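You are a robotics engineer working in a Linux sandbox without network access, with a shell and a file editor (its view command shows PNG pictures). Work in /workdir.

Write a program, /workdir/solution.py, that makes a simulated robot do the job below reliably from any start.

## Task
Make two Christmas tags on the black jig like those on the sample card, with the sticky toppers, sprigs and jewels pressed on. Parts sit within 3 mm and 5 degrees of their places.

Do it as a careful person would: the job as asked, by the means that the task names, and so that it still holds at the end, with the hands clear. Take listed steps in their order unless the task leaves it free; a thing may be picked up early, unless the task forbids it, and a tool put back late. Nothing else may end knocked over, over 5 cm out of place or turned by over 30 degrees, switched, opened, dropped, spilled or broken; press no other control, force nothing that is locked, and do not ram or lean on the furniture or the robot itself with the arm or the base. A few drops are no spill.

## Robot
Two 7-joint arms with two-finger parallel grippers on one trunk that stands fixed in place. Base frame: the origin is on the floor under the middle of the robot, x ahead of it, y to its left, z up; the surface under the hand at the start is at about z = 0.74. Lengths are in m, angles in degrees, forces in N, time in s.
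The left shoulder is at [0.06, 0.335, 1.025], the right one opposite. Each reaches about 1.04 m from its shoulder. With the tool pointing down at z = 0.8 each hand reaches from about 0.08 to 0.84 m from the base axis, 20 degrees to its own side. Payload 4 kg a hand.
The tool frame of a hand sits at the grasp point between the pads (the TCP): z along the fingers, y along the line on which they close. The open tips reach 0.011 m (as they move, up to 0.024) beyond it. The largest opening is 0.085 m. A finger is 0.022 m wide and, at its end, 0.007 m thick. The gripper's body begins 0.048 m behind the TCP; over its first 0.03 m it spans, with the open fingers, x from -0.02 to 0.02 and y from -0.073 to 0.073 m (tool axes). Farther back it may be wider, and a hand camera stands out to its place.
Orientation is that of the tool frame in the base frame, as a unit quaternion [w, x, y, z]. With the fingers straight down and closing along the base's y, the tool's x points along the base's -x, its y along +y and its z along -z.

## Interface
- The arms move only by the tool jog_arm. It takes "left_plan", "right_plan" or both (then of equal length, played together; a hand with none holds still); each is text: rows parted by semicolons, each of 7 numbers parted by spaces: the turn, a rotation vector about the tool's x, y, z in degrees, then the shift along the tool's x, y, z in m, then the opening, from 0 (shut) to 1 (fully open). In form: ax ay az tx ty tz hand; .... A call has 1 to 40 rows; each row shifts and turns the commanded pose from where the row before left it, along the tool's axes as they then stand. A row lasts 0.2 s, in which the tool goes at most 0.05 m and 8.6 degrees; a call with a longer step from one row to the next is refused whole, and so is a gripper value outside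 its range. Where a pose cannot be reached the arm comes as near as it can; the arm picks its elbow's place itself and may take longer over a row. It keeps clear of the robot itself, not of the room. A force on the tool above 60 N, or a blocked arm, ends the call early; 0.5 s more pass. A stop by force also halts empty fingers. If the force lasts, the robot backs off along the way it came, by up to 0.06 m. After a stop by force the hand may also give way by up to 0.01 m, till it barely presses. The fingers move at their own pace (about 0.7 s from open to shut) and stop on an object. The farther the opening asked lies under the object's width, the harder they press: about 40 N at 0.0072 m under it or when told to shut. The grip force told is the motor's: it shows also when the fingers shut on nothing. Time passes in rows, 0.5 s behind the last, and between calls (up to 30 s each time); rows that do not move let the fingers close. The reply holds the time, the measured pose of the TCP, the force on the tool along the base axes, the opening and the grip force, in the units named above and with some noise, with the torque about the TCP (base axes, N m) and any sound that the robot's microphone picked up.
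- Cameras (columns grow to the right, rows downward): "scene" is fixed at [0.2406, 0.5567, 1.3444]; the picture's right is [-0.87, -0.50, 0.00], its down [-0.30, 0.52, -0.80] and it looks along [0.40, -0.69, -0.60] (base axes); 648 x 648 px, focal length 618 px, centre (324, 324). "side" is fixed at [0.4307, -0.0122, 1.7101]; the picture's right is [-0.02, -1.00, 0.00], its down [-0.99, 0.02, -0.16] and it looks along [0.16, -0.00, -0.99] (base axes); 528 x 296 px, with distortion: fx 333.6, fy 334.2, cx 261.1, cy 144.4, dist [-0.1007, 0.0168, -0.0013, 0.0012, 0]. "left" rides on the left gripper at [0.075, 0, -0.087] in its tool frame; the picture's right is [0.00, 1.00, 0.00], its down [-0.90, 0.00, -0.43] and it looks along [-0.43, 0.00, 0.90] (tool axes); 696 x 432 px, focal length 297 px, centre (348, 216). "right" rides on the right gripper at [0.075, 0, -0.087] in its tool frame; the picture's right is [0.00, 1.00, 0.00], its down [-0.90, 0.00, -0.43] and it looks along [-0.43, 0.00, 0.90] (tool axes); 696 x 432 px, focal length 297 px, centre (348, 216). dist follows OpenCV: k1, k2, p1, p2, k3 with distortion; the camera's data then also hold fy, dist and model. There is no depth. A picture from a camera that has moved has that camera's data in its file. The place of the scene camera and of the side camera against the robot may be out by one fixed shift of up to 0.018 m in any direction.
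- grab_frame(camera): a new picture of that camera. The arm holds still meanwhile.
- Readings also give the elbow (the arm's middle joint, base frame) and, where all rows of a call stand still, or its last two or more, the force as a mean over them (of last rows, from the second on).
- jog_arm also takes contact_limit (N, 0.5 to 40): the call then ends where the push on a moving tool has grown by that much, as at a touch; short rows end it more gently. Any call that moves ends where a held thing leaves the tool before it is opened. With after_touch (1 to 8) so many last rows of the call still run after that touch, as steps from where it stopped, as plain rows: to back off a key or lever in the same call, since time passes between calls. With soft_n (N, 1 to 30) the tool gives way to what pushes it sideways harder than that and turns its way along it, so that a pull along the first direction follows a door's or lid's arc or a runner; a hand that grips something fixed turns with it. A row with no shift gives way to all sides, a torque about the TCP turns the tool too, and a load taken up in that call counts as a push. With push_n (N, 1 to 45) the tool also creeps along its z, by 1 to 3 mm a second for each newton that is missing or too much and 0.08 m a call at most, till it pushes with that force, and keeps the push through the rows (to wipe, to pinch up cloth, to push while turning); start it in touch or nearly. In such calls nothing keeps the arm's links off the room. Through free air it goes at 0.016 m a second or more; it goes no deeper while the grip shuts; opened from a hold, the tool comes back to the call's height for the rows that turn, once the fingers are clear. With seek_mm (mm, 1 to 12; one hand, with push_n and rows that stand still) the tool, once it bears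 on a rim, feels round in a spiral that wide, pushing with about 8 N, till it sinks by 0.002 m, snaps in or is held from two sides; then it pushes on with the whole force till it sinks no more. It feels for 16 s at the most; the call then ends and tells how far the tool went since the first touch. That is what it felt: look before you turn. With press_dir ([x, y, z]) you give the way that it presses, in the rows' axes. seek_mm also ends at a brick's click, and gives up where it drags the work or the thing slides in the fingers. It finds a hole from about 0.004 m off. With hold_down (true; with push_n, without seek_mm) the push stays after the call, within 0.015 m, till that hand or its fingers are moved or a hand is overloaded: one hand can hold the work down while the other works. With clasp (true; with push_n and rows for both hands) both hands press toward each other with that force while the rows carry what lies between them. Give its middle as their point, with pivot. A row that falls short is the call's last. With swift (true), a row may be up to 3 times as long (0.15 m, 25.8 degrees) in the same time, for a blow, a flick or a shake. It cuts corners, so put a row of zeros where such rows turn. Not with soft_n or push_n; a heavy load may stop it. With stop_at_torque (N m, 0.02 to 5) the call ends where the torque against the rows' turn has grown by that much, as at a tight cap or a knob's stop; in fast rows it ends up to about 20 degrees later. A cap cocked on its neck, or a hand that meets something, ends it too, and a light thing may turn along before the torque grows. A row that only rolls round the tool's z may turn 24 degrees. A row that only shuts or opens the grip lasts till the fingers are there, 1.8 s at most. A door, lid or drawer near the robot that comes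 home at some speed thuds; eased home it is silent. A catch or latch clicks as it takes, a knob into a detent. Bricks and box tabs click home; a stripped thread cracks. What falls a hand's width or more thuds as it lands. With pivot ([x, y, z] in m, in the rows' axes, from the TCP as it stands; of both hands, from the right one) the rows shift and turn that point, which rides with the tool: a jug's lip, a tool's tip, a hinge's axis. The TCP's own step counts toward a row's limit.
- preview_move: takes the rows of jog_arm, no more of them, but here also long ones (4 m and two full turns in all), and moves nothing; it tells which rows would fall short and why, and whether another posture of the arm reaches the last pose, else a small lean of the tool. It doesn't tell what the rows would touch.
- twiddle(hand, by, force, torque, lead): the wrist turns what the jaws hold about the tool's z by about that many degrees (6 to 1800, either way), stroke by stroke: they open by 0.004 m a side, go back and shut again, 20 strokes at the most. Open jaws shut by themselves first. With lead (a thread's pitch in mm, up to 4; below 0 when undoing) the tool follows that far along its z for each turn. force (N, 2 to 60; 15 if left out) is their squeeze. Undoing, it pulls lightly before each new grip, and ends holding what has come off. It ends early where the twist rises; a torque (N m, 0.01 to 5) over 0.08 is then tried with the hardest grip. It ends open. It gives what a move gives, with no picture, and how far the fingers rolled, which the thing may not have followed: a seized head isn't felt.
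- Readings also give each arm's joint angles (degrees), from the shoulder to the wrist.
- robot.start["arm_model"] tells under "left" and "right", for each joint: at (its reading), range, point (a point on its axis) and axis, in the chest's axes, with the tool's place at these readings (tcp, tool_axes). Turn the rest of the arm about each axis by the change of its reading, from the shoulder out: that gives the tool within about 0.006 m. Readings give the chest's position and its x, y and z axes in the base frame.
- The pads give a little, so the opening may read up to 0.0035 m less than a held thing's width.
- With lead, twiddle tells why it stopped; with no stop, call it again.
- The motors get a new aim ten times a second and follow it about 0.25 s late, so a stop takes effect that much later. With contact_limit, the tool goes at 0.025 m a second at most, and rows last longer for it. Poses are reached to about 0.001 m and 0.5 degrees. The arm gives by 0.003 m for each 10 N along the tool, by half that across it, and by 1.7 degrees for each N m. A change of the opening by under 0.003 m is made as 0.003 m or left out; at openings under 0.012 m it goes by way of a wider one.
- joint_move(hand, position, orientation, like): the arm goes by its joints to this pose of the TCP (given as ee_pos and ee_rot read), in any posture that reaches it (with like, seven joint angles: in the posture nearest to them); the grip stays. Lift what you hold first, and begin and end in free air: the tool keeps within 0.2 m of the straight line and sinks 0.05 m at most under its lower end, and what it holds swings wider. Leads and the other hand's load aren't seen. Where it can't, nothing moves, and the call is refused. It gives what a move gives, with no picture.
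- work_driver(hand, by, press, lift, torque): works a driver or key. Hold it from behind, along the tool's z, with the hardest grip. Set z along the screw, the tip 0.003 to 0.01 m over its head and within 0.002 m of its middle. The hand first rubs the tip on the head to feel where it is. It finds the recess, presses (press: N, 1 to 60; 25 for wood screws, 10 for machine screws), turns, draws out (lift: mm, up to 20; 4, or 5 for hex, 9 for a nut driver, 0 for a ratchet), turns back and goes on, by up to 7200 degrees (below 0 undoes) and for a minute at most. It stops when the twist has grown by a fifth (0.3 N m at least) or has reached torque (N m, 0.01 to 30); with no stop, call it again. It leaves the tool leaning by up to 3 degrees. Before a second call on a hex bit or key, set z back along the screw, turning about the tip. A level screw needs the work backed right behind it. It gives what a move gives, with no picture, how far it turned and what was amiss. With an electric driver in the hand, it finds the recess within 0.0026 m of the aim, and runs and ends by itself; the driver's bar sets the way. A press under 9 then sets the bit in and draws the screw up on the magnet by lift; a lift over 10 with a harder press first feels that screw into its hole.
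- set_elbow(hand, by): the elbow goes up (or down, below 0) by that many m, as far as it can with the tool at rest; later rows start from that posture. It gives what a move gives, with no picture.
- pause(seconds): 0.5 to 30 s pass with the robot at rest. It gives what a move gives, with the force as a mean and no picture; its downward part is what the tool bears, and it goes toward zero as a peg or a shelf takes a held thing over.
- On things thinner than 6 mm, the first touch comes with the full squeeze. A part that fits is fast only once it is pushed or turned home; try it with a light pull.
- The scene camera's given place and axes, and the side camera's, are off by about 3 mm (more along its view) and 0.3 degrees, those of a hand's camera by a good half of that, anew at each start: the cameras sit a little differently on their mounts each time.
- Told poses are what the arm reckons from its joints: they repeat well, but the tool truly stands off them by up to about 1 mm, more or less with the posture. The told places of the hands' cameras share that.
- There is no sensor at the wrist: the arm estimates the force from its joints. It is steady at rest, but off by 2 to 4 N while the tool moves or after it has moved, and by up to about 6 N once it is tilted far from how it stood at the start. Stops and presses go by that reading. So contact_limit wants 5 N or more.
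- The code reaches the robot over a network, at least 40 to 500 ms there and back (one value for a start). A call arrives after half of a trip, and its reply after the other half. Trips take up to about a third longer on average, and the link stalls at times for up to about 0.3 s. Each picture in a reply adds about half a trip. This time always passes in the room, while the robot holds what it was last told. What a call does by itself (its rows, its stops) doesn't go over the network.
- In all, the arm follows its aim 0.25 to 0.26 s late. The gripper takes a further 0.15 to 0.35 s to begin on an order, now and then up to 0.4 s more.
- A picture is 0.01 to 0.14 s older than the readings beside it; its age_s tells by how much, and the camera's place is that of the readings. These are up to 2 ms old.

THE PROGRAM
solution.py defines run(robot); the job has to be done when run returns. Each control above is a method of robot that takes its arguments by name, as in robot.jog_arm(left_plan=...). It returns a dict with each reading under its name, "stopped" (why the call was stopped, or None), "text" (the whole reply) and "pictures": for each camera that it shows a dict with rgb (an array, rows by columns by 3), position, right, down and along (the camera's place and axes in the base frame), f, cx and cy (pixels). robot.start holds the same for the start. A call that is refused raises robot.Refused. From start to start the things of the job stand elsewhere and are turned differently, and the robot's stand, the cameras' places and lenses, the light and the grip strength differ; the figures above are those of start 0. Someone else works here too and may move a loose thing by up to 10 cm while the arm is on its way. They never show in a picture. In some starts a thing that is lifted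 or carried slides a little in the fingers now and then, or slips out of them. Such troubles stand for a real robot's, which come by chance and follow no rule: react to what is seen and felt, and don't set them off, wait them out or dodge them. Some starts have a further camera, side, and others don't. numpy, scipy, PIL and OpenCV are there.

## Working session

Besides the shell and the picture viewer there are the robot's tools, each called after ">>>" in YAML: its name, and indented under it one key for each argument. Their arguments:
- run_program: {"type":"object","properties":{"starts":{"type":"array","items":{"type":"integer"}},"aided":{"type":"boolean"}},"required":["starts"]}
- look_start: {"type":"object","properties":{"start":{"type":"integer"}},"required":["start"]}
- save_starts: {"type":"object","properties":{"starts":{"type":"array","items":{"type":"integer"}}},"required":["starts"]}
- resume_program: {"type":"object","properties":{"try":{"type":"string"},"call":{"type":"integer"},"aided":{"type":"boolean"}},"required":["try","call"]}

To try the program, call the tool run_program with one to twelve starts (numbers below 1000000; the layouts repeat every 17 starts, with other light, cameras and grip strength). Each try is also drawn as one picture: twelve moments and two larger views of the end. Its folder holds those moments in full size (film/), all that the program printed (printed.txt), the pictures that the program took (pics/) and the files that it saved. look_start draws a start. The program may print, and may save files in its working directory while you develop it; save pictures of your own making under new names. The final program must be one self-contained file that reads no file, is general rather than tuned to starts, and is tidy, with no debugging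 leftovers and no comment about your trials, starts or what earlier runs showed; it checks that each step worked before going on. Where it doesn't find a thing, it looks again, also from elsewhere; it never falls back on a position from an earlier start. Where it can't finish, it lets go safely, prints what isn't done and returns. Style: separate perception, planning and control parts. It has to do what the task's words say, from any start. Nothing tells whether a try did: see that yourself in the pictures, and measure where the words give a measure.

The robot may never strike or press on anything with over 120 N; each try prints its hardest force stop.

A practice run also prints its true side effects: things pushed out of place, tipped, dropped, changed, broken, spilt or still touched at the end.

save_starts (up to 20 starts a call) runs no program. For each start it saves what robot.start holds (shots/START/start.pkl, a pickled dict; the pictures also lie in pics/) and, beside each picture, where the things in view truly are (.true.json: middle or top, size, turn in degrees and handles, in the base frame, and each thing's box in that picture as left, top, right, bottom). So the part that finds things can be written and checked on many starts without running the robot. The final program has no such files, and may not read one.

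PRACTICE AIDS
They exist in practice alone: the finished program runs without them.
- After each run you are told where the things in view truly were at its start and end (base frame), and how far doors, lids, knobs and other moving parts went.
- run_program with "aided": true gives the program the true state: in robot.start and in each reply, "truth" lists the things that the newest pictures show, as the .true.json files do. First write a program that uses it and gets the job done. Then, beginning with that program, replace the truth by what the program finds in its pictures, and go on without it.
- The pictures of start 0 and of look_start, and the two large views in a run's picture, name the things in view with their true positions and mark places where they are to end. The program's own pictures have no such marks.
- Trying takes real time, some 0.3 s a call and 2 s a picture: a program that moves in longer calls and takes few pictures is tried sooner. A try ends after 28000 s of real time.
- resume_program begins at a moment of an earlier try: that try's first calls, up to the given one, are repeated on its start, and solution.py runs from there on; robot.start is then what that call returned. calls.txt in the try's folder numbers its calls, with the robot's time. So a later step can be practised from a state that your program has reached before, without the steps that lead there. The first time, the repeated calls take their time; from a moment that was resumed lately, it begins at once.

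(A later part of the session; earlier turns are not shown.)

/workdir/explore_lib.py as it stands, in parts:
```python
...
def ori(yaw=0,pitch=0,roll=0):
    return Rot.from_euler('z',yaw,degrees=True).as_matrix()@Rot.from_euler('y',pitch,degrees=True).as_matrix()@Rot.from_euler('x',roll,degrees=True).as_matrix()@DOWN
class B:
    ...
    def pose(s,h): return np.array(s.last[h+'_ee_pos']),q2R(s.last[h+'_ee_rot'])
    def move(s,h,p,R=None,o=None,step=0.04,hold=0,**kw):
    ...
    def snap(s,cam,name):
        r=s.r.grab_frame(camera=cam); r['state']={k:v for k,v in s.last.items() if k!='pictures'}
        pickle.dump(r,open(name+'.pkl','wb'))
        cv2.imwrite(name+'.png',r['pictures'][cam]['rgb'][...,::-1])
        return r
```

>>> run_program:
  starts: [0]
  aided: true

```text
start 0: the program ran to its end; ended at 45 s after 34 calls; force stops 0; side effects: none; picture: runs/003_start0/film.png
truly, at the start (base frame, m): thick rainbow tag middle [0.722, 0.191, 0.763], turned -91.0 degrees; white joy topper middle [0.571, 0.161, 0.765], turned -91.0 degrees; fir sprig middle [0.755, 0.119, 0.765], turned -91.0 degrees; berry sprig middle [0.7, 0.119, 0.765], turned -91.0 degrees; silver jewel middle [0.645, 0.12, 0.765], turned -91.0 degrees; thick burgundy tag middle [0.695, -0.262, 0.763], turned -98.0 degrees; gold joy topper middle [0.552, -0.208, 0.765], turned -98.0 degrees; gold jewel middle [0.74, -0.194, 0.765], turned -98.0 degrees; gold jewel middle [0.686, -0.187, 0.765], turned -98.0 degrees; gold jewel middle [0.631, -0.179, 0.765], turned -98.0 degrees; letter s block middle [0.545, -0.34, 0.752], turned -85.0 degrees; letter r block middle [0.545, -0.405, 0.752], turned -88.0 degrees; letter x block middle [0.625, -0.34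, 0.752], turned -93.0 degrees; burgundy trimmings board middle [0.636, -0.22, 0.751], turned -98.0 degrees; red wedge middle [0.625, -0.405, 0.75], turned -90.0 degrees; letter e block middle [0.705, -0.34, 0.752], turned -95.0 degrees
truly, at the end (base frame, m): thick rainbow tag middle [0.722, 0.191, 0.763], turned -91.0 degrees; white joy topper middle [0.571, 0.161, 0.765], turned -91.0 degrees; fir sprig middle [0.755, 0.119, 0.765], turned -91.0 degrees; berry sprig middle [0.7, 0.119, 0.765], turned -91.0 degrees; silver jewel middle [0.645, 0.12, 0.765], turned -91.0 degrees; thick burgundy tag middle [0.695, -0.262, 0.763], turned -98.0 degrees; gold joy topper middle [0.552, -0.208, 0.765], turned -98.0 degrees; gold jewel middle [0.74, -0.194, 0.765], turned -98.0 degrees; gold jewel middle [0.686, -0.187, 0.765], turned -98.0 degrees; gold jewel middle [0.631, -0.179, 0.765], turned -98.0 degrees; rainbow trimmings board middle [0.656, 0.159, 0.751], turned -91.0 degrees; letter s block middle [0.545, -0.34, 0.752], turned -85.0 degrees; burgundy trimmings board middle [0.636, -0.22, 0.751], turned -98.0 degrees; sample card middle [0.735, -0.025, 0.745], turned -90.0 degrees; letter x block middle [0.625, -0.34, 0.752], turned -93.0 degrees; letter r block middle [0.545, -0.405, 0.752], turned -88.0 degrees
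56 -0.02  0.82] err mm [-0.6 -0.6 -0.2] rot [ 0.11 -0.18 -0.02] F [2.5, -2.1, -1.4] w 0.0853 0.0 None t 11.3 []
right to [ 0.7  -0.02  0.8 ] err mm [-108.9   -0.3   14.3] rot [ 0.11 -0.18 -0.02] F [1.8, -1.8, -0.1] w 0.0853 0.1 None t 13.5 []
right to [ 0.7  -0.05  0.78] err mm [-108.8   29.7   34.5] rot [ 0.11 -0.18 -0.02] F [2.3, -3.0, -0.3] w 0.0853 0.1 None t 14.9 []
right to [0.7  0.01 0.78] err mm [-108.1  -30.9   34.2] rot [ 0.11 -0.18 -0.02] F [2.1, -2.7, 0.0] w 0.0853 0.0 None t 16.4 []
right to [ 0.74 -0.02  0.8 ] err mm [-125.2   -1.1   11.2] rot [ 0.23 20.51 -0.12] F [1.4, -2.4, -1.3] w 0.0853 0.0 None t 19.5 []
right to [ 0.74 -0.02  0.95] err mm [-1.1  0.3  0.6] rot [-0.25 -0.27  0.05] F [0.7, -1.7, -2.1] w 0.0853 0.0 None t 22.4 []
right to [ 0.8 -0.1  0.9] err mm [ 1.1 -0.2  0. ] rot [ 0.14  0.2  -0.08] F [0.7, -1.5, -1.3] w 0.0853 0.0 None t 24.4 []
right to [0.8  0.06 0.9 ] err mm [-0.1 -0.8 -0.3] rot [-0.11 -0.13 -0.03] F [0.1, -1.7, -0.4] w 0.0853 0.0 None t 27.5 []
right to [ 0.68 -0.23  0.84] err mm [-0.4  0.6  0.6] rot [0.   0.   0.23] F [1.1, -2.5, -1.1] w 0.0853 0.0 None t 30.4 []
right to [ 0.55 -0.21  0.8 ] err mm [ 0.7 -0.2  1. ] rot [-0.11 -0.34  0.11] F [1.5, -1.9, 0.6] w 0.0853 0.1 None t 32.4 []
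right to [ 0.5  -0.21  0.8 ] err mm [ 0.1  0.8 -0.8] rot [ 0.09  0.68 -0.33] F [2.7, -3.3, -0.2] w 0.0853 0.0 None t 36.2 []
left to [0.71 0.16 0.83] err mm [-1.1  1.2  0.8] rot [0.   0.   0.11] F [-0.5, -0.5, -2.1] w 0.0853 0.0 None t 40.0 []
left to [0.57 0.16 0.8 ] err mm [ 0.6 -0.9 -1.3] rot [ 0.    0.   -0.34] F [-1.1, -0.1, 0.5] w 0.0853 0.1 None t 42.8 []
left to [0.66 0.12 0.8 ] err mm [-0.6  0.9  0.4] rot [-0.06  0.34  0.22] F [-1.9, -0.3, -1.1] w 0.0853 0.1 None t 44.9 []
clock: 44.9
left_ee_pos: [0.6594, 0.1209, 0.8004]
left_ee_rot: [0.256, -0.002, 0.967, 0.0]
left_wrist_force: [-1.9, -0.3, -1.1]
left_moment: [0.17, -0.19, 0.06]
left_grip_width: 0.0853
left_grip_force: 0.1
left_joint angles: [27.6, 45.7, 4.1, 96.9, 42.5, 14.0, 115.0]
left_elbow: [0.33, 0.195, 1.318]
right_ee_pos: [0.4997, -0.2084, 0.799]
right_ee_rot: [0.253, 0.002, 0.968, 0.0]
right_wrist_force: [2.1, -2.7, -0.5]
right_moment: [0.44, 0.27, 0.26]
right_grip_width: 0.0853
right_grip_force: 0.0
right_joint angles: [1.1, 38.4, -29.6, 130.8, 116.7, 31.5, 45.9]
right_elbow: [0.3192, -0.3308, 1.357]
left joints allow a turn about the tool's z of: [80.0, -360.0]
chest position: [0.0001, -0.0, 1.025]
chest axes: [[1.0, 0.0, 0.0], [0.0, 1.0, 0.0], [0.0, 0.0, 1.0]]
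```

```bash
cd /workdir; grep ' to ' runs/003_start0/printed.txt; ls runs/003_start0; python3 -c "
import pickle,cv2,numpy as np
r=pickle.load(open('runs/003_start0/d_sample.pkl','rb'));print(r['state']['text']);print(r['text']);
for t in r['truth']: print(t)
n=['a_over','b_jig','d_sample','h_board','i_board','j_board']
ims=[cv2.imread(f'runs/003_start0/{a}.png') for a in n]
cv2.imwrite('tmp/m.png',np.vstack([np.hstack(ims[i:i+2]) for i in range(0,6,2)]))
"
```

```text
left to [0.45 0.3  1.  ] err mm [ 0.9 -0.5  0.4] rot [0.   0.   0.11] F [-2.5, -3.9, -0.1] w 0.0853 0.1 None t 2.4 []
right to [ 0.55 -0.02  0.95] err mm [ 0.2 -0.5  0.1] rot [0. 0. 0.] F [0.9, -1.4, -0.6] w 0.0853 0.1 None t 5.4 []
right to [ 0.55 -0.02  0.95] err mm [-0.2  0.3 -0.1] rot [0. 0. 0.] F [0.8, -2.7, 0.2] w 0.0853 0.1 None t 7.6 []
right to [ 0.6  -0.02  0.82] err mm [ 0.4  0.  -0.2] rot [0.   0.11 0.  ] F [2.0, -1.6, 1.1] w 0.0853 0.0 None t 9.2 []
right to [ 0.56 -0.02  0.82] err mm [-0.6 -0.6 -0.2] rot [ 0.11 -0.18 -0.02] F [2.5, -2.1, -1.4] w 0.0853 0.0 None t 11.3 []
right to [ 0.7  -0.02  0.8 ] err mm [-108.9   -0.3   14.3] rot [ 0.11 -0.18 -0.02] F [1.8, -1.8, -0.1] w 0.0853 0.1 None t 13.5 []
right to [ 0.7  -0.05  0.78] err mm [-108.8   29.7   34.5] rot [ 0.11 -0.18 -0.02] F [2.3, -3.0, -0.3] w 0.0853 0.1 None t 14.9 []
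right to [0.7  0.01 0.78] err mm [-108.1  -30.9   34.2] rot [ 0.11 -0.18 -0.02] F [2.1, -2.7, 0.0] w 0.0853 0.0 None t 16.4 []
right to [ 0.74 -0.02  0.8 ] err mm [-125.2   -1.1   11.2] rot [ 0.23 20.51 -0.12] F [1.4, -2.4, -1.3] w 0.0853 0.0 None t 19.5 []
right to [ 0.74 -0.02  0.95] err mm [-1.1  0.3  0.6] rot [-0.25 -0.27  0.05] F [0.7, -1.7, -2.1] w 0.0853 0.0 None t 22.4 []
right to [ 0.8 -0.1  0.9] err mm [ 1.1 -0.2  0. ] rot [ 0.14  0.2  -0.08] F [0.7, -1.5, -1.3] w 0.0853 0.0 None t 24.4 []
right to [0.8  0.06 0.9 ] err mm [-0.1 -0.8 -0.3] rot [-0.11 -0.13 -0.03] F [0.1, -1.7, -0.4] w 0.0853 0.0 None t 27.5 []
right to [ 0.68 -0.23  0.84] err mm [-0.4  0.6  0.6] rot [0.   0.   0.23] F [1.1, -2.5, -1.1] w 0.0853 0.0 None t 30.4 []
right to [ 0.55 -0.21  0.8 ] err mm [ 0.7 -0.2  1. ] rot [-0.11 -0.34  0.11] F [1.5, -1.9, 0.6] w 0.0853 0.1 None t 32.4 []
right to [ 0.5  -0.21  0.8 ] err mm [ 0.1  0.8 -0.8] rot [ 0.09  0.68 -0.33] F [2.7, -3.3, -0.2] w 0.0853 0.0 None t 36.2 []
left to [0.71 0.16 0.83] err mm [-1.1  1.2  0.8] rot [0.   0.   0.11] F [-0.5, -0.5, -2.1] w 0.0853 0.0 None t 40.0 []
left to [0.57 0.16 0.8 ] err mm [ 0.6 -0.9 -1.3] rot [ 0.    0.   -0.34] F [-1.1, -0.1, 0.5] w 0.0853 0.1 None t 42.8 []
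left to [0.66 0.12 0.8 ] err mm [-0.6  0.9  0.4] rot [-0.06  0.34  0.22] F [-1.9, -0.3, -1.1] w 0.0853 0.1 None t 44.9 []
a_over.pkl
a_over.png
b_jig.pkl
b_jig.png
c_jig.pkl
c_jig.png
calls.txt
d_sample.pkl
d_sample.png
e_sample.pkl
e_sample.png
f_sample.pkl
f_sample.png
film
film.png
g_sample.pkl
g_sample.png
h_board.pkl
h_board.png
i_board.pkl
i_board.png
j_board.pkl
j_board.png
k_right.pkl
k_right.png
l_right.pkl
l_right.png
m_right.pkl
m_right.png
n_left.pkl
n_left.png
o_left.pkl
o_left.png
p_left.pkl
p_left.png
pics
printed.txt
solution.py
clock: 13.5
left_ee_pos: [0.451, 0.2994, 1.0004]
left_ee_rot: [0.0, -0.001, 1.0, 0.0]
left_wrist_force: [-1.5, -3.1, 0.1]
left_moment: [0.54, -0.11, 0.01]
left_grip_width: 0.0853
left_grip_force: 0.0
left_joint angles: [-19.9, 16.9, -31.4, 98.1, 9.4, 67.6, 165.9]
left_elbow: [0.17, 0.3761, 1.428]
right_ee_pos: [0.5911, -0.0203, 0.8143]
right_ee_rot: [-0.215, 0.0, 0.977, 0.001]
right_wrist_force: [1.8, -1.8, -0.1]
right_moment: [0.02, 0.43, -0.02]
right_grip_width: 0.0853
right_grip_force: 0.1
right_joint angles: [23.3, 82.9, -40.4, 6.9, 27.7, 113.6, 149.4]
right_elbow: [0.446, -0.172, 1.081]
right hand out of reach, approached as far as the arm can: row 1 (row 1: joint 4, 6 at its end (1 is at the shoulder); short by 0.003 m and 0.0 degrees)
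right joints allow a turn about the tool's z of: [320.0, -20.0]
chest position: [0.0001, -0.0, 1.025]
chest axes: [[1.0, 0.0, 0.0], [0.0, 1.0, 0.0], [0.0, 0.0, 1.0]]
taken
{'name': 'thick rainbow tag', 'centre': [0.722, 0.191, 0.763], 'size': [0.058, 0.106, 0.002], 'yaw': -91.0, 'tilt': 0, 'foot_top_z': [0.762, 0.764]}
{'name': 'white joy topper', 'centre': [0.571, 0.161, 0.765], 'size': [0.049, 0.052, 0.005], 'yaw': -91.0, 'tilt': 0, 'foot_top_z': [0.762, 0.767]}
{'name': 'fir sprig', 'centre': [0.755, 0.119, 0.765], 'size': [0.034, 0.016, 0.005], 'yaw': -91.0, 'tilt': 0, 'foot_top_z': [0.762, 0.767]}
{'name': 'berry sprig', 'centre': [0.7, 0.119, 0.765], 'size': [0.035, 0.015, 0.005], 'yaw': -91.0, 'tilt': 0, 'foot_top_z': [0.762, 0.767]}
{'name': 'silver jewel', 'centre': [0.645, 0.12, 0.765], 'size': [0.012, 0.012, 0.006], 'yaw': -91.0, 'tilt': 0, 'foot_top_z': [0.762, 0.769]}
{'name': 'thick burgundy tag', 'centre': [0.695, -0.262, 0.763], 'size': [0.058, 0.106, 0.002], 'yaw': -98.0, 'tilt': 0, 'foot_top_z': [0.762, 0.764]}
{'name': 'gold joy topper', 'centre': [0.552, -0.208, 0.765], 'size': [0.049, 0.051, 0.005], 'yaw': -98.0, 'tilt': 0, 'foot_top_z': [0.762, 0.767]}
{'name': 'gold jewel', 'centre': [0.74, -0.194, 0.765], 'size': [0.012, 0.012, 0.006], 'yaw': -98.0, 'tilt': 0, 'foot_top_z': [0.762, 0.769]}
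{'name': 'gold jewel', 'centre': [0.686, -0.187, 0.765], 'size': [0.012, 0.012, 0.006], 'yaw': -98.0, 'tilt': 0, 'foot_top_z': [0.762, 0.769]}
{'name': 'gold jewel', 'centre': [0.631, -0.179, 0.765], 'size': [0.012, 0.012, 0.006], 'yaw': -98.0, 'tilt': 0, 'foot_top_z': [0.762, 0.769]}
{'name': 'sample card', 'centre': [0.735, -0.025, 0.745], 'size': [0.16, 0.124, 0.01], 'yaw': -90.0, 'tilt': 0, 'foot_top_z': [0.74, 0.75]}
{'name': 'rainbow trimmings board', 'centre': [0.656, 0.159, 0.751], 'size': [0.13, 0.26, 0.022], 'yaw': -91.0, 'tilt': 0, 'foot_top_z': [0.74, 0.762]}
{'name': 'burgundy trimmings board', 'centre': [0.636, -0.22, 0.751], 'size': [0.13, 0.26, 0.022], 'yaw': -98.0, 'tilt': 0, 'foot_top_z': [0.74, 0.762]}
{'name': 'red album page', 'centre': [0.559, 0.33, 0.757], 'size': [0.141, 0.056, 0.002], 'yaw': -90.0, 'tilt': 0, 'foot_top_z': [0.756, 0.758]}
{'name': 'gold album cover', 'centre': [0.645, 0.33, 0.757], 'size': [0.086, 0.056, 0.002], 'yaw': -90.0, 'tilt': 0, 'foot_top_z': [0.756, 0.758]}
{'name': 'page rest', 'centre': [0.645, 0.33, 0.748], 'size': [0.068, 0.25, 0.016], 'yaw': -90.0, 'tilt': 0, 'foot_top_z': [0.74, 0.756]}
```

View /workdir/tmp/m.png

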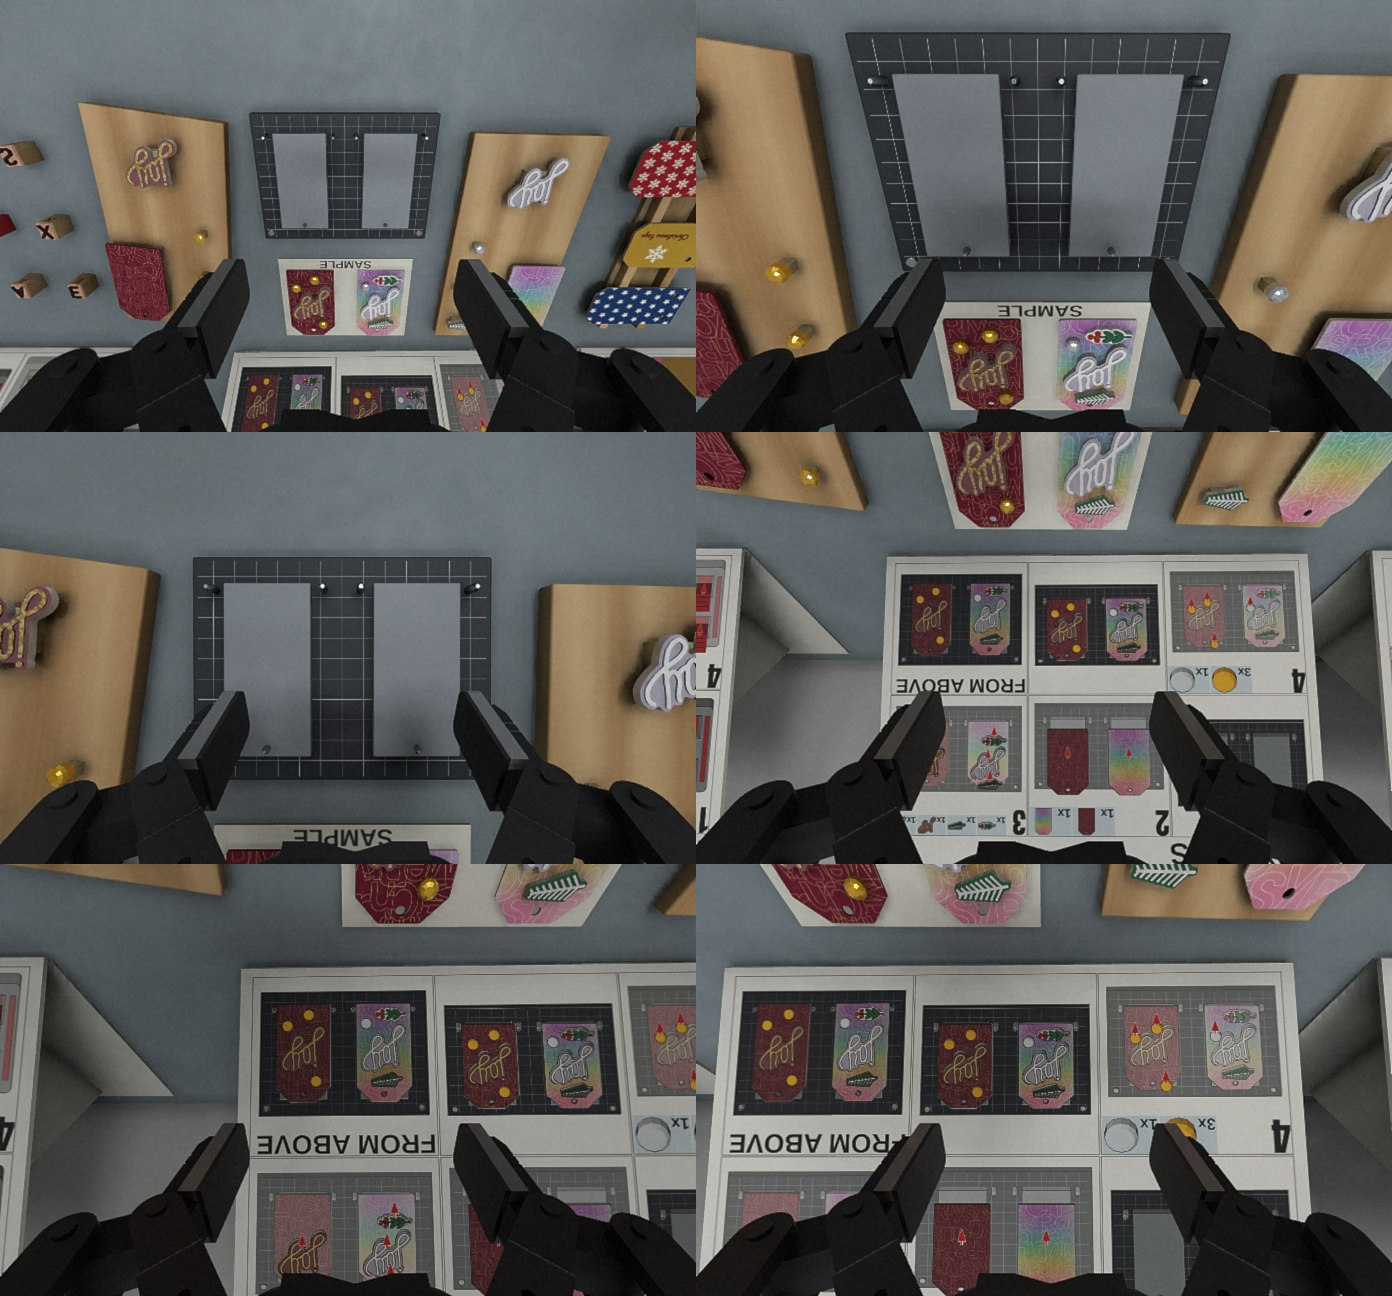

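```bash
cd /workdir; python3 -c "
import pickle,cv2,numpy as np
n=['k_right','l_right','m_right','n_left','o_left','p_left']
ims=[cv2.imread(f'runs/003_start0/{a}.png') for a in n]
cv2.imwrite('tmp/m.png',np.vstack([np.hstack(ims[i:i+2]) for i in range(0,6,2)]))
"
```

```text
(no output)
```

View /workdir/tmp/m.png

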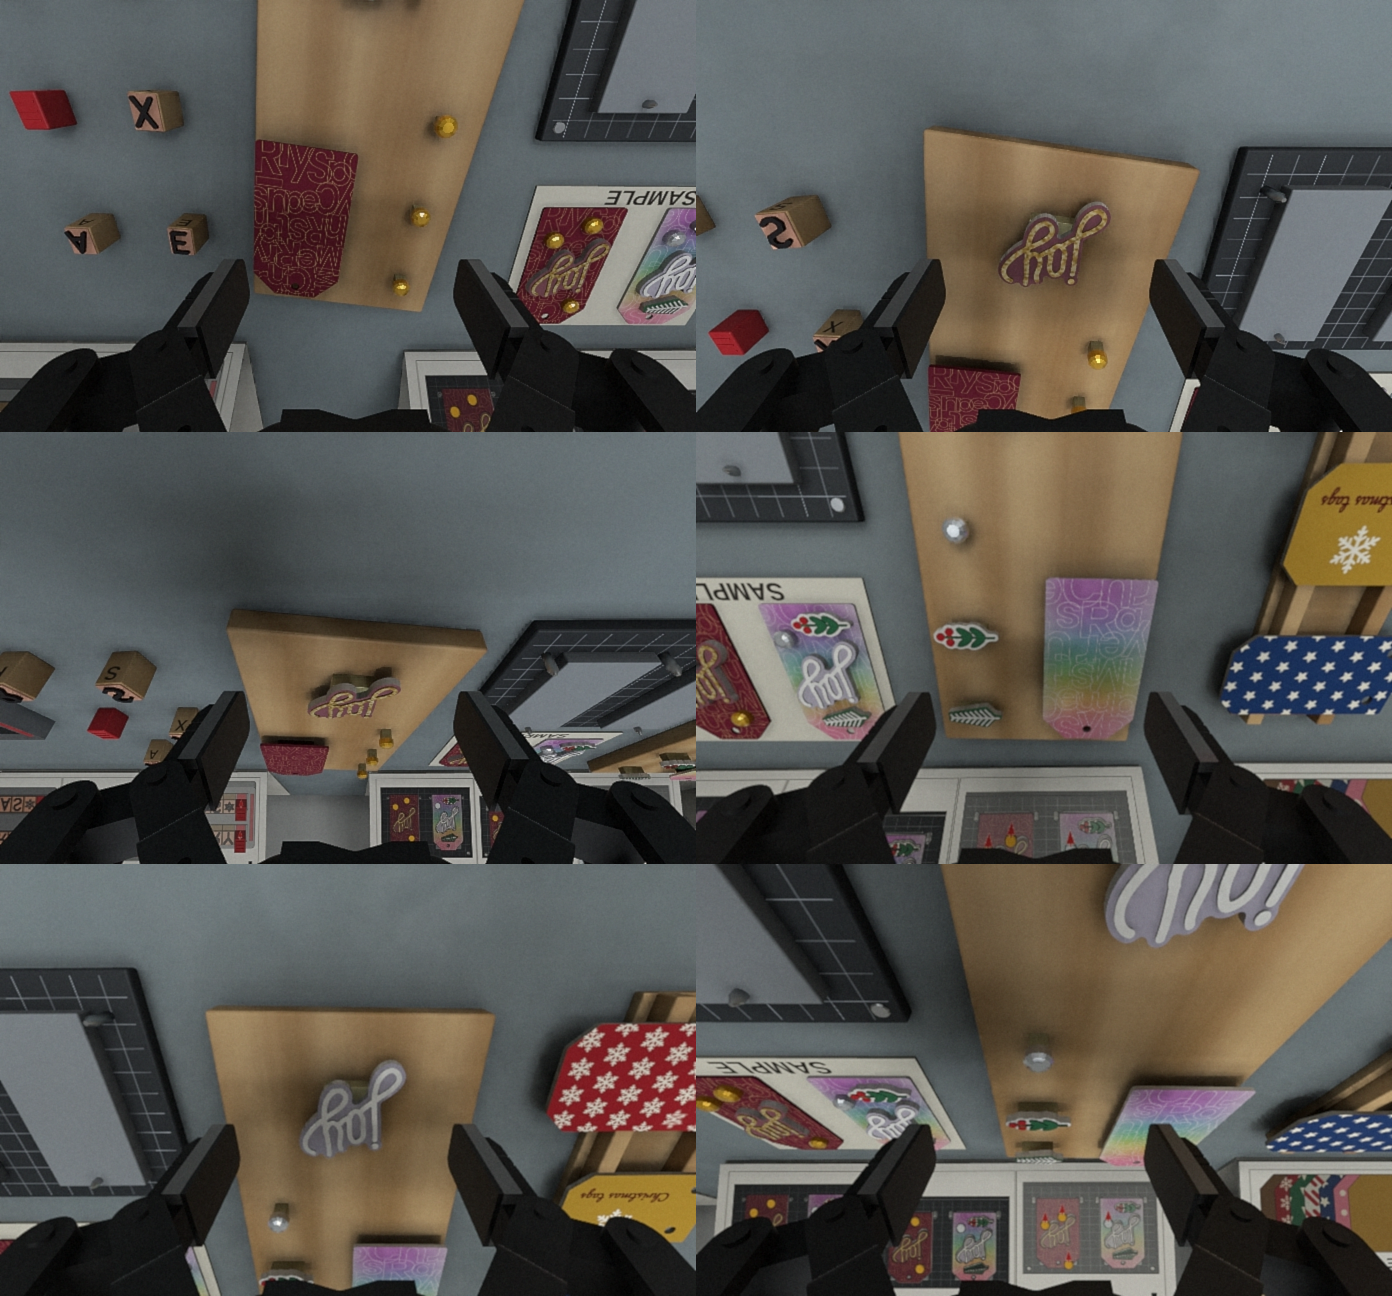

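View /workdir/runs/003_start0/film.png

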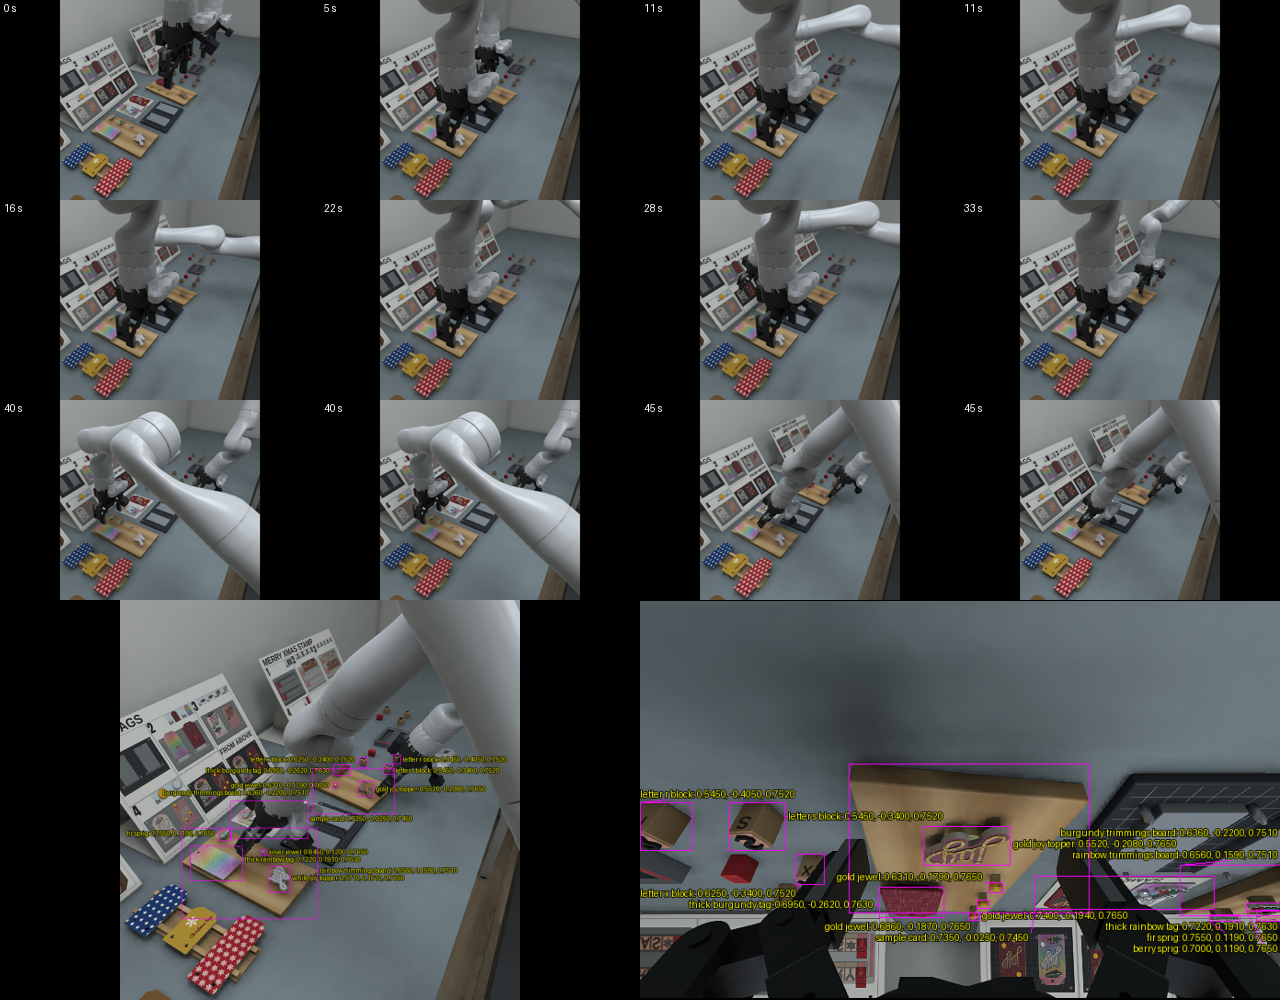

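```bash
cd /workdir; cat > tools.py <<'EOF'
import pickle,cv2,numpy as np,json,glob
def project(c,P):
    d=np.asarray(P,float)-c['position']
    z=d@c['along']; x=d@c['right']/z; y=d@c['down']/z
    if 'dist' in c:
        k1,k2,p1,p2,k3=c['dist']; r2=x*x+y*y; k=1+k1*r2+k2*r2**2+k3*r2**3
        x,y=x*k+2*p1*x*y+p2*(r2+2*x*x),y*k+p1*(r2+2*y*y)+2*p2*x*y
    return np.stack([c['cx']+c['f']*x,c['cy']+c.get('fy',c['f'])*y],-1)
def ortho(c,centre,z,size,res,yaw=0,off=-0.5):
    """top view, picture up = +x (turned by yaw), picture right = -y"""
    h,w=int(size[0]/res),int(size[1]/res)
    a,b=np.meshgrid(-(np.arange(h)-(h-1)/2)*res,-(np.arange(w)-(w-1)/2)*res,indexing='ij')
    cs,sn=np.cos(np.radians(yaw)),np.sin(np.radians(yaw))
    P=np.stack([centre[0]+cs*a-sn*b,centre[1]+sn*a+cs*b,np.full_like(a,z)],-1)
    uv=(project(c,P)+off).astype(np.float32)
    return cv2.remap(c['rgb'],uv[...,0],uv[...,1],cv2.INTER_CUBIC)
def grid(ims,n):
    ims=list(ims)
    while len(ims)%n: ims.append(ims[0]*0)
    return np.vstack([np.hstack(ims[i:i+n]) for i in range(0,len(ims),n)])
def save(name,rgb): cv2.imwrite(name,np.ascontiguousarray(rgb[...,::-1]))
def load(p): return pickle.load(open(p,'rb'))
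EOF
python3 -c "
from tools import *
ims=[]
for s in range(17):
    d=load(f'shots/{s}/start.pkl')
    for h in ['left','right']:
        g=cv2.cvtColor(d['pictures'][h]['rgb'],cv2.COLOR_RGB2GRAY).astype(np.float32)
        l=cv2.Laplacian(cv2.GaussianBlur(g,(0,0),.5),-1)
        print(s,h,'mean',d['pictures'][h]['rgb'][20:80,300:400].mean((0,1)).round(),'sharp %.1f noise %.2f'%(np.percentile(abs(l),99.5),l[20:80,300:400].std()),end=' | ')
    print()
    im=ortho(d['pictures']['side'],[0.68,0],0.745,(0.6,0.8),0.002)
    for x in np.arange(0.4,1,0.1): cv2.line(im,(0,int((0.98-x)/0.002)),(399,int((0.98-x)/0.002)),(0,255,0),1)
    cv2.line(im,(200,0),(200,300),(0,255,0),1)
    cv2.putText(im,str(s),(5,290),0,0.8,(255,0,0),2)
    ims.append(im)
save('tmp/m.png',grid(ims,4))
"
```

```text
0 left mean [112. 122. 124.] sharp 49.0 noise 2.84 | 0 right mean [112. 122. 125.] sharp 62.2 noise 2.83 | 
1 left mean [117. 116. 110.] sharp 87.7 noise 5.11 | 1 right mean [113. 113. 108.] sharp 112.7 noise 2.52 | 
2 left mean [104. 117. 119.] sharp 112.9 noise 1.48 | 2 right mean [109. 116. 115.] sharp 121.7 noise 1.99 | 
3 left mean [82. 91. 97.] sharp 101.3 noise 4.31 | 3 right mean [ 94. 101. 107.] sharp 95.8 noise 1.92 | 
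4 left mean [142. 148. 144.] sharp 46.1 noise 3.85 | 4 right mean [117. 126. 125.] sharp 41.6 noise 2.93 | 
5 left mean [122. 137. 142.] sharp 98.2 noise 4.19 | 5 right mean [136. 140. 134.] sharp 74.7 noise 4.80 | 
6 left mean [125. 130. 128.] sharp 36.8 noise 1.97 | 6 right mean [93. 99. 98.] sharp 44.4 noise 3.47 | 
7 left mean [ 99. 104. 104.] sharp 56.6 noise 1.89 | 7 right mean [92. 92. 88.] sharp 91.7 noise 2.58 | 
8 left mean [123. 137. 138.] sharp 77.1 noise 1.80 | 8 right mean [117. 131. 133.] sharp 73.6 noise 1.60 | 
9 left mean [104. 107. 103.] sharp 106.7 noise 5.93 | 9 right mean [121. 134. 135.] sharp 53.4 noise 2.05 | 
10 left mean [111. 113. 112.] sharp 72.8 noise 4.31 | 10 right mean [125. 117. 110.] sharp 64.7 noise 3.84 | 
11 left mean [ 96. 103. 100.] sharp 72.6 noise 5.34 | 11 right mean [ 96. 102. 100.] sharp 98.6 noise 2.18 | 
12 left mean [104. 106. 106.] sharp 54.6 noise 4.07 | 12 right mean [ 93. 104. 112.] sharp 46.9 noise 2.68 | 
13 left mean [101. 105. 103.] sharp 47.7 noise 2.91 | 13 right mean [105. 107. 102.] sharp 51.5 noise 4.39 | 
14 left mean [125. 117. 100.] sharp 142.8 noise 17.67 | 14 right mean [ 96. 102.  98.] sharp 83.6 noise 3.23 | 
15 left mean [107. 115. 118.] sharp 151.8 noise 1.78 | 15 right mean [73. 84. 92.] sharp 32.4 noise 3.51 | 
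16 left mean [113. 118. 121.] sharp 136.9 noise 1.99 | 16 right mean [128. 137. 144.] sharp 139.7 noise 3.37 | 
```

View /workdir/tmp/m.png

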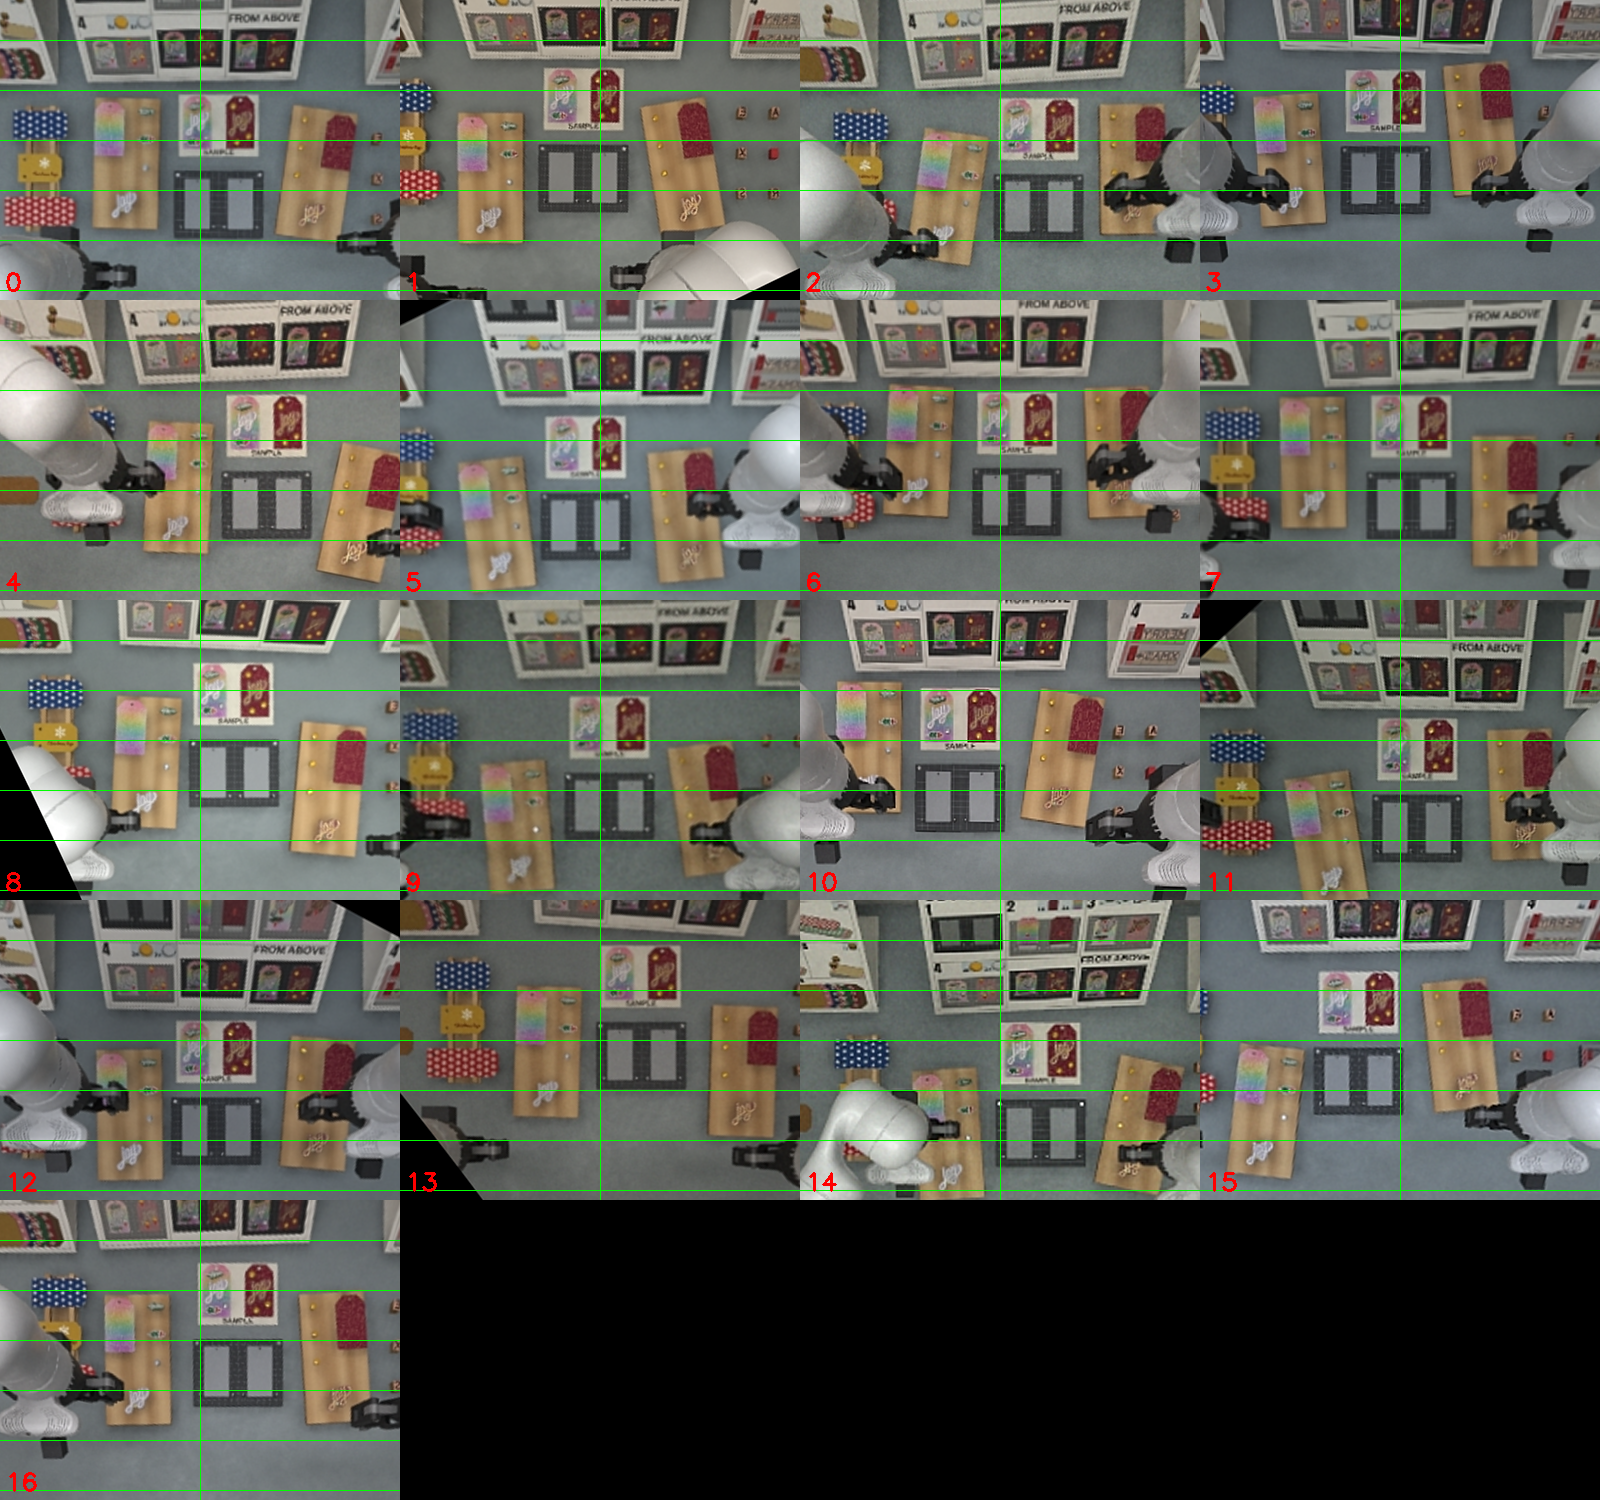

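```bash
cd /workdir; cat explore_lib.py > solution.py; cat >> solution.py <<'EOF'
def run(robot):
    b=B(robot)
    b.move('left',[0.35,0.52,1.05],ori())
    H='right'
    b.move(H,[0.42,-0.05,0.85],ori())
    for w in [0.085,0.07,0.058,0.05,0.035,0.022,0.012,0.0]:
        b.move(H,[0.42,-0.05,0.772],ori(),o=w/0.085,hold=5)
        b.snap(H,'fing_%02d'%(w*1000))
        b.move(H,[0.42,-0.05,0.742],ori(),step=0.002,contact_limit=6)
        print('TOUCH',w,b.last[H+'_ee_pos'],b.last[H+'_grip_width'],b.last[H+'_wrist_force'])
        r=robot.pause(seconds=0.5); b.last=r
        print('TOUCH2',w,b.last[H+'_ee_pos'],b.last[H+'_grip_width'],b.last[H+'_wrist_force'])
        b.move(H,[0.42,-0.05,0.772],ori())
    print(b.last['text'])
    b.move(H,[0.45,-0.05,0.82],ori(),o=1)
    spots=[('jig',0.525,-0.035,0.80),('sb',0.685,-0.065,0.785),('sr',0.685,0.015,0.785),('gtop',0.508,-0.237,0.79),('btag',0.659,-0.264,0.79),('gj',0.581,-0.194,0.79),('wtop',0.418,0.142,0.79),('berry',0.552,0.123,0.79),('fir',0.607,0.133,0.79),('rtag',0.561,0.198,0.79)]
    for yaw in [0,-90,-180,-270]:
        for name,x,y,z in (spots if yaw in (0,-180) else spots[::-1]):
            R=ori(yaw)
            off=R@np.array([-0.035,0,0])
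            p=np.array([x,y,z])+off
            if np.hypot(p[0]-0.06,p[1]+0.335)>0.725: continue
            cur=b.pose(H)[0]
            b.move(H,[cur[0],cur[1],0.82]);
            if abs(Rot.from_matrix(b.pose(H)[1].T@R).magnitude())>0.5:
                b.move(H,[0.5,-0.1,0.86]); b.move(H,[0.5,-0.1,0.86],R)
            b.move(H,[p[0],p[1],0.82],R); b.move(H,p,R,hold=2)
            b.snap(H,'%s_%d'%(name,-yaw))
    b.move(H,b.pose(H)[0]+[0,0,0.08])
EOF
```

```text
(no output)
```

>>> run_program:
  starts: [11]
  aided: true

```text
start 11: the program ran to its end; ended at 199 s after 186 calls; force stops 0; side effects: none; picture: runs/004_start11/film.png
truly, at the start (base frame, m): thick rainbow tag middle [0.561, 0.198, 0.763], turned -81.0 degrees; white joy topper middle [0.418, 0.142, 0.765], turned -81.0 degrees; fir sprig middle [0.607, 0.133, 0.765], turned -81.0 degrees; berry sprig middle [0.552, 0.123, 0.765], turned -81.0 degrees; silver jewel middle [0.498, 0.114, 0.765], turned -81.0 degrees; thick burgundy tag middle [0.659, -0.264, 0.763], turned -88.0 degrees; gold joy topper middle [0.508, -0.237, 0.765], turned -88.0 degrees; gold jewel middle [0.691, -0.19, 0.765], turned -88.0 degrees; gold jewel middle [0.636, -0.192, 0.765], turned -88.0 degrees; gold jewel middle [0.581, -0.194, 0.765], turned -88.0 degrees; red album page middle [0.509, 0.33, 0.757], turned -90.0 degrees; letter s block middle [0.495, -0.34, 0.752], turned -85.0 degrees; burgundy trimmings board middle [0.593, -0.234, 0.751], turned -88.0 degrees; letter x block middle [0.575, -0.34, 0.752], turned -93.0 degrees; rainbow trimmings board middle [0.502, 0.155, 0.751], turned -81.0 degrees; gold album cover middle [0.595, 0.33, 0.757], turned -90.0 degrees
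truly, at the end (base frame, m): thick rainbow tag middle [0.561, 0.198, 0.763], turned -81.0 degrees; white joy topper middle [0.418, 0.142, 0.765], turned -81.0 degrees; fir sprig middle [0.607, 0.133, 0.765], turned -81.0 degrees; berry sprig middle [0.552, 0.123, 0.765], turned -81.0 degrees; silver jewel middle [0.498, 0.114, 0.765], turned -81.0 degrees; thick burgundy tag middle [0.659, -0.264, 0.763], turned -88.0 degrees; gold joy topper middle [0.508, -0.237, 0.765], turned -88.0 degrees; gold jewel middle [0.691, -0.19, 0.765], turned -88.0 degrees; gold jewel middle [0.636, -0.192, 0.765], turned -88.0 degrees; gold jewel middle [0.581, -0.194, 0.765], turned -88.0 degrees; rainbow trimmings board middle [0.502, 0.155, 0.751], turned -81.0 degrees; sample card middle [0.685, -0.025, 0.745], turned -90.0 degrees; burgundy trimmings board middle [0.593, -0.234, 0.751], turned -88.0 degrees; joy tag leaflet middle [0.861, -0.029, 0.873], turned -91.0 degrees; red album page middle [0.509, 0.33, 0.757], turned -90.0 degrees; gold album cover middle [0.595, 0.33, 0.757], turned -90.0 degrees
t [ 0.32  0.   -0.  ] F [-1.8, -0.3, 0.0] w 0.0852 0.0 None t 173.5 []
right to [0.5528 0.1583 0.82  ] err mm [-1.  -0.2  0.6] rot [-0.16  0.   -0.16] F [-1.6, -1.3, 0.9] w 0.0852 0.1 None t 174.3 []
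right to [0.418 0.177 0.82 ] err mm [-0.5 -0.5  0.4] rot [ 0.41 -0.08  0.49] F [-2.3, 1.1, -1.8] w 0.0852 0.2 None t 175.8 []
right to [0.418 0.177 0.79 ] err mm [ 0.9 -0.4 -0.1] rot [-0.    0.16 -0.  ] F [-0.9, -1.1, -0.6] w 0.0852 0.0 None t 177.0 []
right to [0.4189 0.1766 0.82  ] err mm [-0.5  0.2  0.3] rot [0. 0. 0.] F [-1.1, 0.6, -0.2] w 0.0852 0.0 None t 177.8 []
right to [ 0.581 -0.159  0.82 ] err mm [ 0.1 -1.3  0.7] rot [ 0.08 -0.24  0.16] F [-2.0, -0.6, -1.0] w 0.0852 0.0 None t 180.4 []
right to [ 0.581 -0.159  0.79 ] err mm [-0.4  0.2 -0.3] rot [ 0.16  0.   -0.49] F [-2.2, -0.5, 0.9] w 0.0852 0.1 None t 181.5 []
right to [ 0.5806 -0.1588  0.82  ] err mm [0.6 0.3 0.8] rot [-0.24 -0.08 -0.  ] F [-1.1, -0.4, 0.2] w 0.0852 0.1 None t 182.4 []
right to [ 0.659 -0.229  0.82 ] err mm [-0.6  0.7 -1.2] rot [-0.    0.49  0.08] F [-1.5, -0.3, -1.0] w 0.0852 0.1 None t 183.6 []
right to [ 0.659 -0.229  0.79 ] err mm [-0.1 -0.1  0.7] rot [ 0.08 -0.24 -0.  ] F [-2.4, -0.1, -1.8] w 0.0852 0.0 None t 184.7 []
right to [ 0.6589 -0.2291  0.82  ] err mm [-0.2 -0.1 -0.2] rot [0. 0. 0.] F [-0.5, -2.4, -0.9] w 0.0852 0.1 None t 185.6 []
right to [ 0.508 -0.202  0.82 ] err mm [ 1.3 -0.5 -0.6] rot [-0.16 -0.32  0.16] F [-1.9, -0.4, -1.0] w 0.0852 0.1 None t 187.6 []
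right to [ 0.508 -0.202  0.79 ] err mm [-1.1  0.4 -0.5] rot [-0.    0.16  0.16] F [-1.3, -1.6, 1.7] w 0.0852 0.0 None t 189.5 []
right to [ 0.5069 -0.2016  0.82  ] err mm [ 0.4 -0.4  0.9] rot [0. 0. 0.] F [-1.4, 1.5, -1.3] w 0.0852 0.0 None t 190.5 []
right to [ 0.685 -0.03   0.82 ] err mm [ 0.  -1.7 -1.3] rot [-0.32  0.16 -0.4 ] F [-1.4, -2.6, -1.0] w 0.0852 0.0 None t 192.5 []
right to [ 0.685 -0.03   0.785] err mm [0.8 1.4 1.1] rot [ 0.32 -0.32  0.08] F [-1.3, 0.8, -0.5] w 0.0852 0.1 None t 193.7 []
right to [ 0.6858 -0.0286  0.82  ] err mm [-0.4 -0.3 -0.1] rot [-0.   -0.    0.08] F [-2.2, 0.3, -0.9] w 0.0852 0.0 None t 194.5 []
right to [0.525 0.    0.82 ] err mm [ 0.1 -0.1  0.9] rot [ 0.16  0.   -0.  ] F [-0.7, 0.2, -1.8] w 0.0852 0.2 None t 196.0 []
right to [0.525 0.    0.8  ] err mm [ 0.  -0.2 -0.2] rot [-0.24  0.4   0.08] F [-1.6, -0.3, 0.6] w 0.0852 0.1 None t 197.2 []
right to [ 5.250e-01 -2.000e-04  8.798e-01] err mm [-0.8  0.3 -1. ] rot [0. 0. 0.] F [-0.9, -2.2, -1.0] w 0.0852 0.0 None t 198.9 []
```

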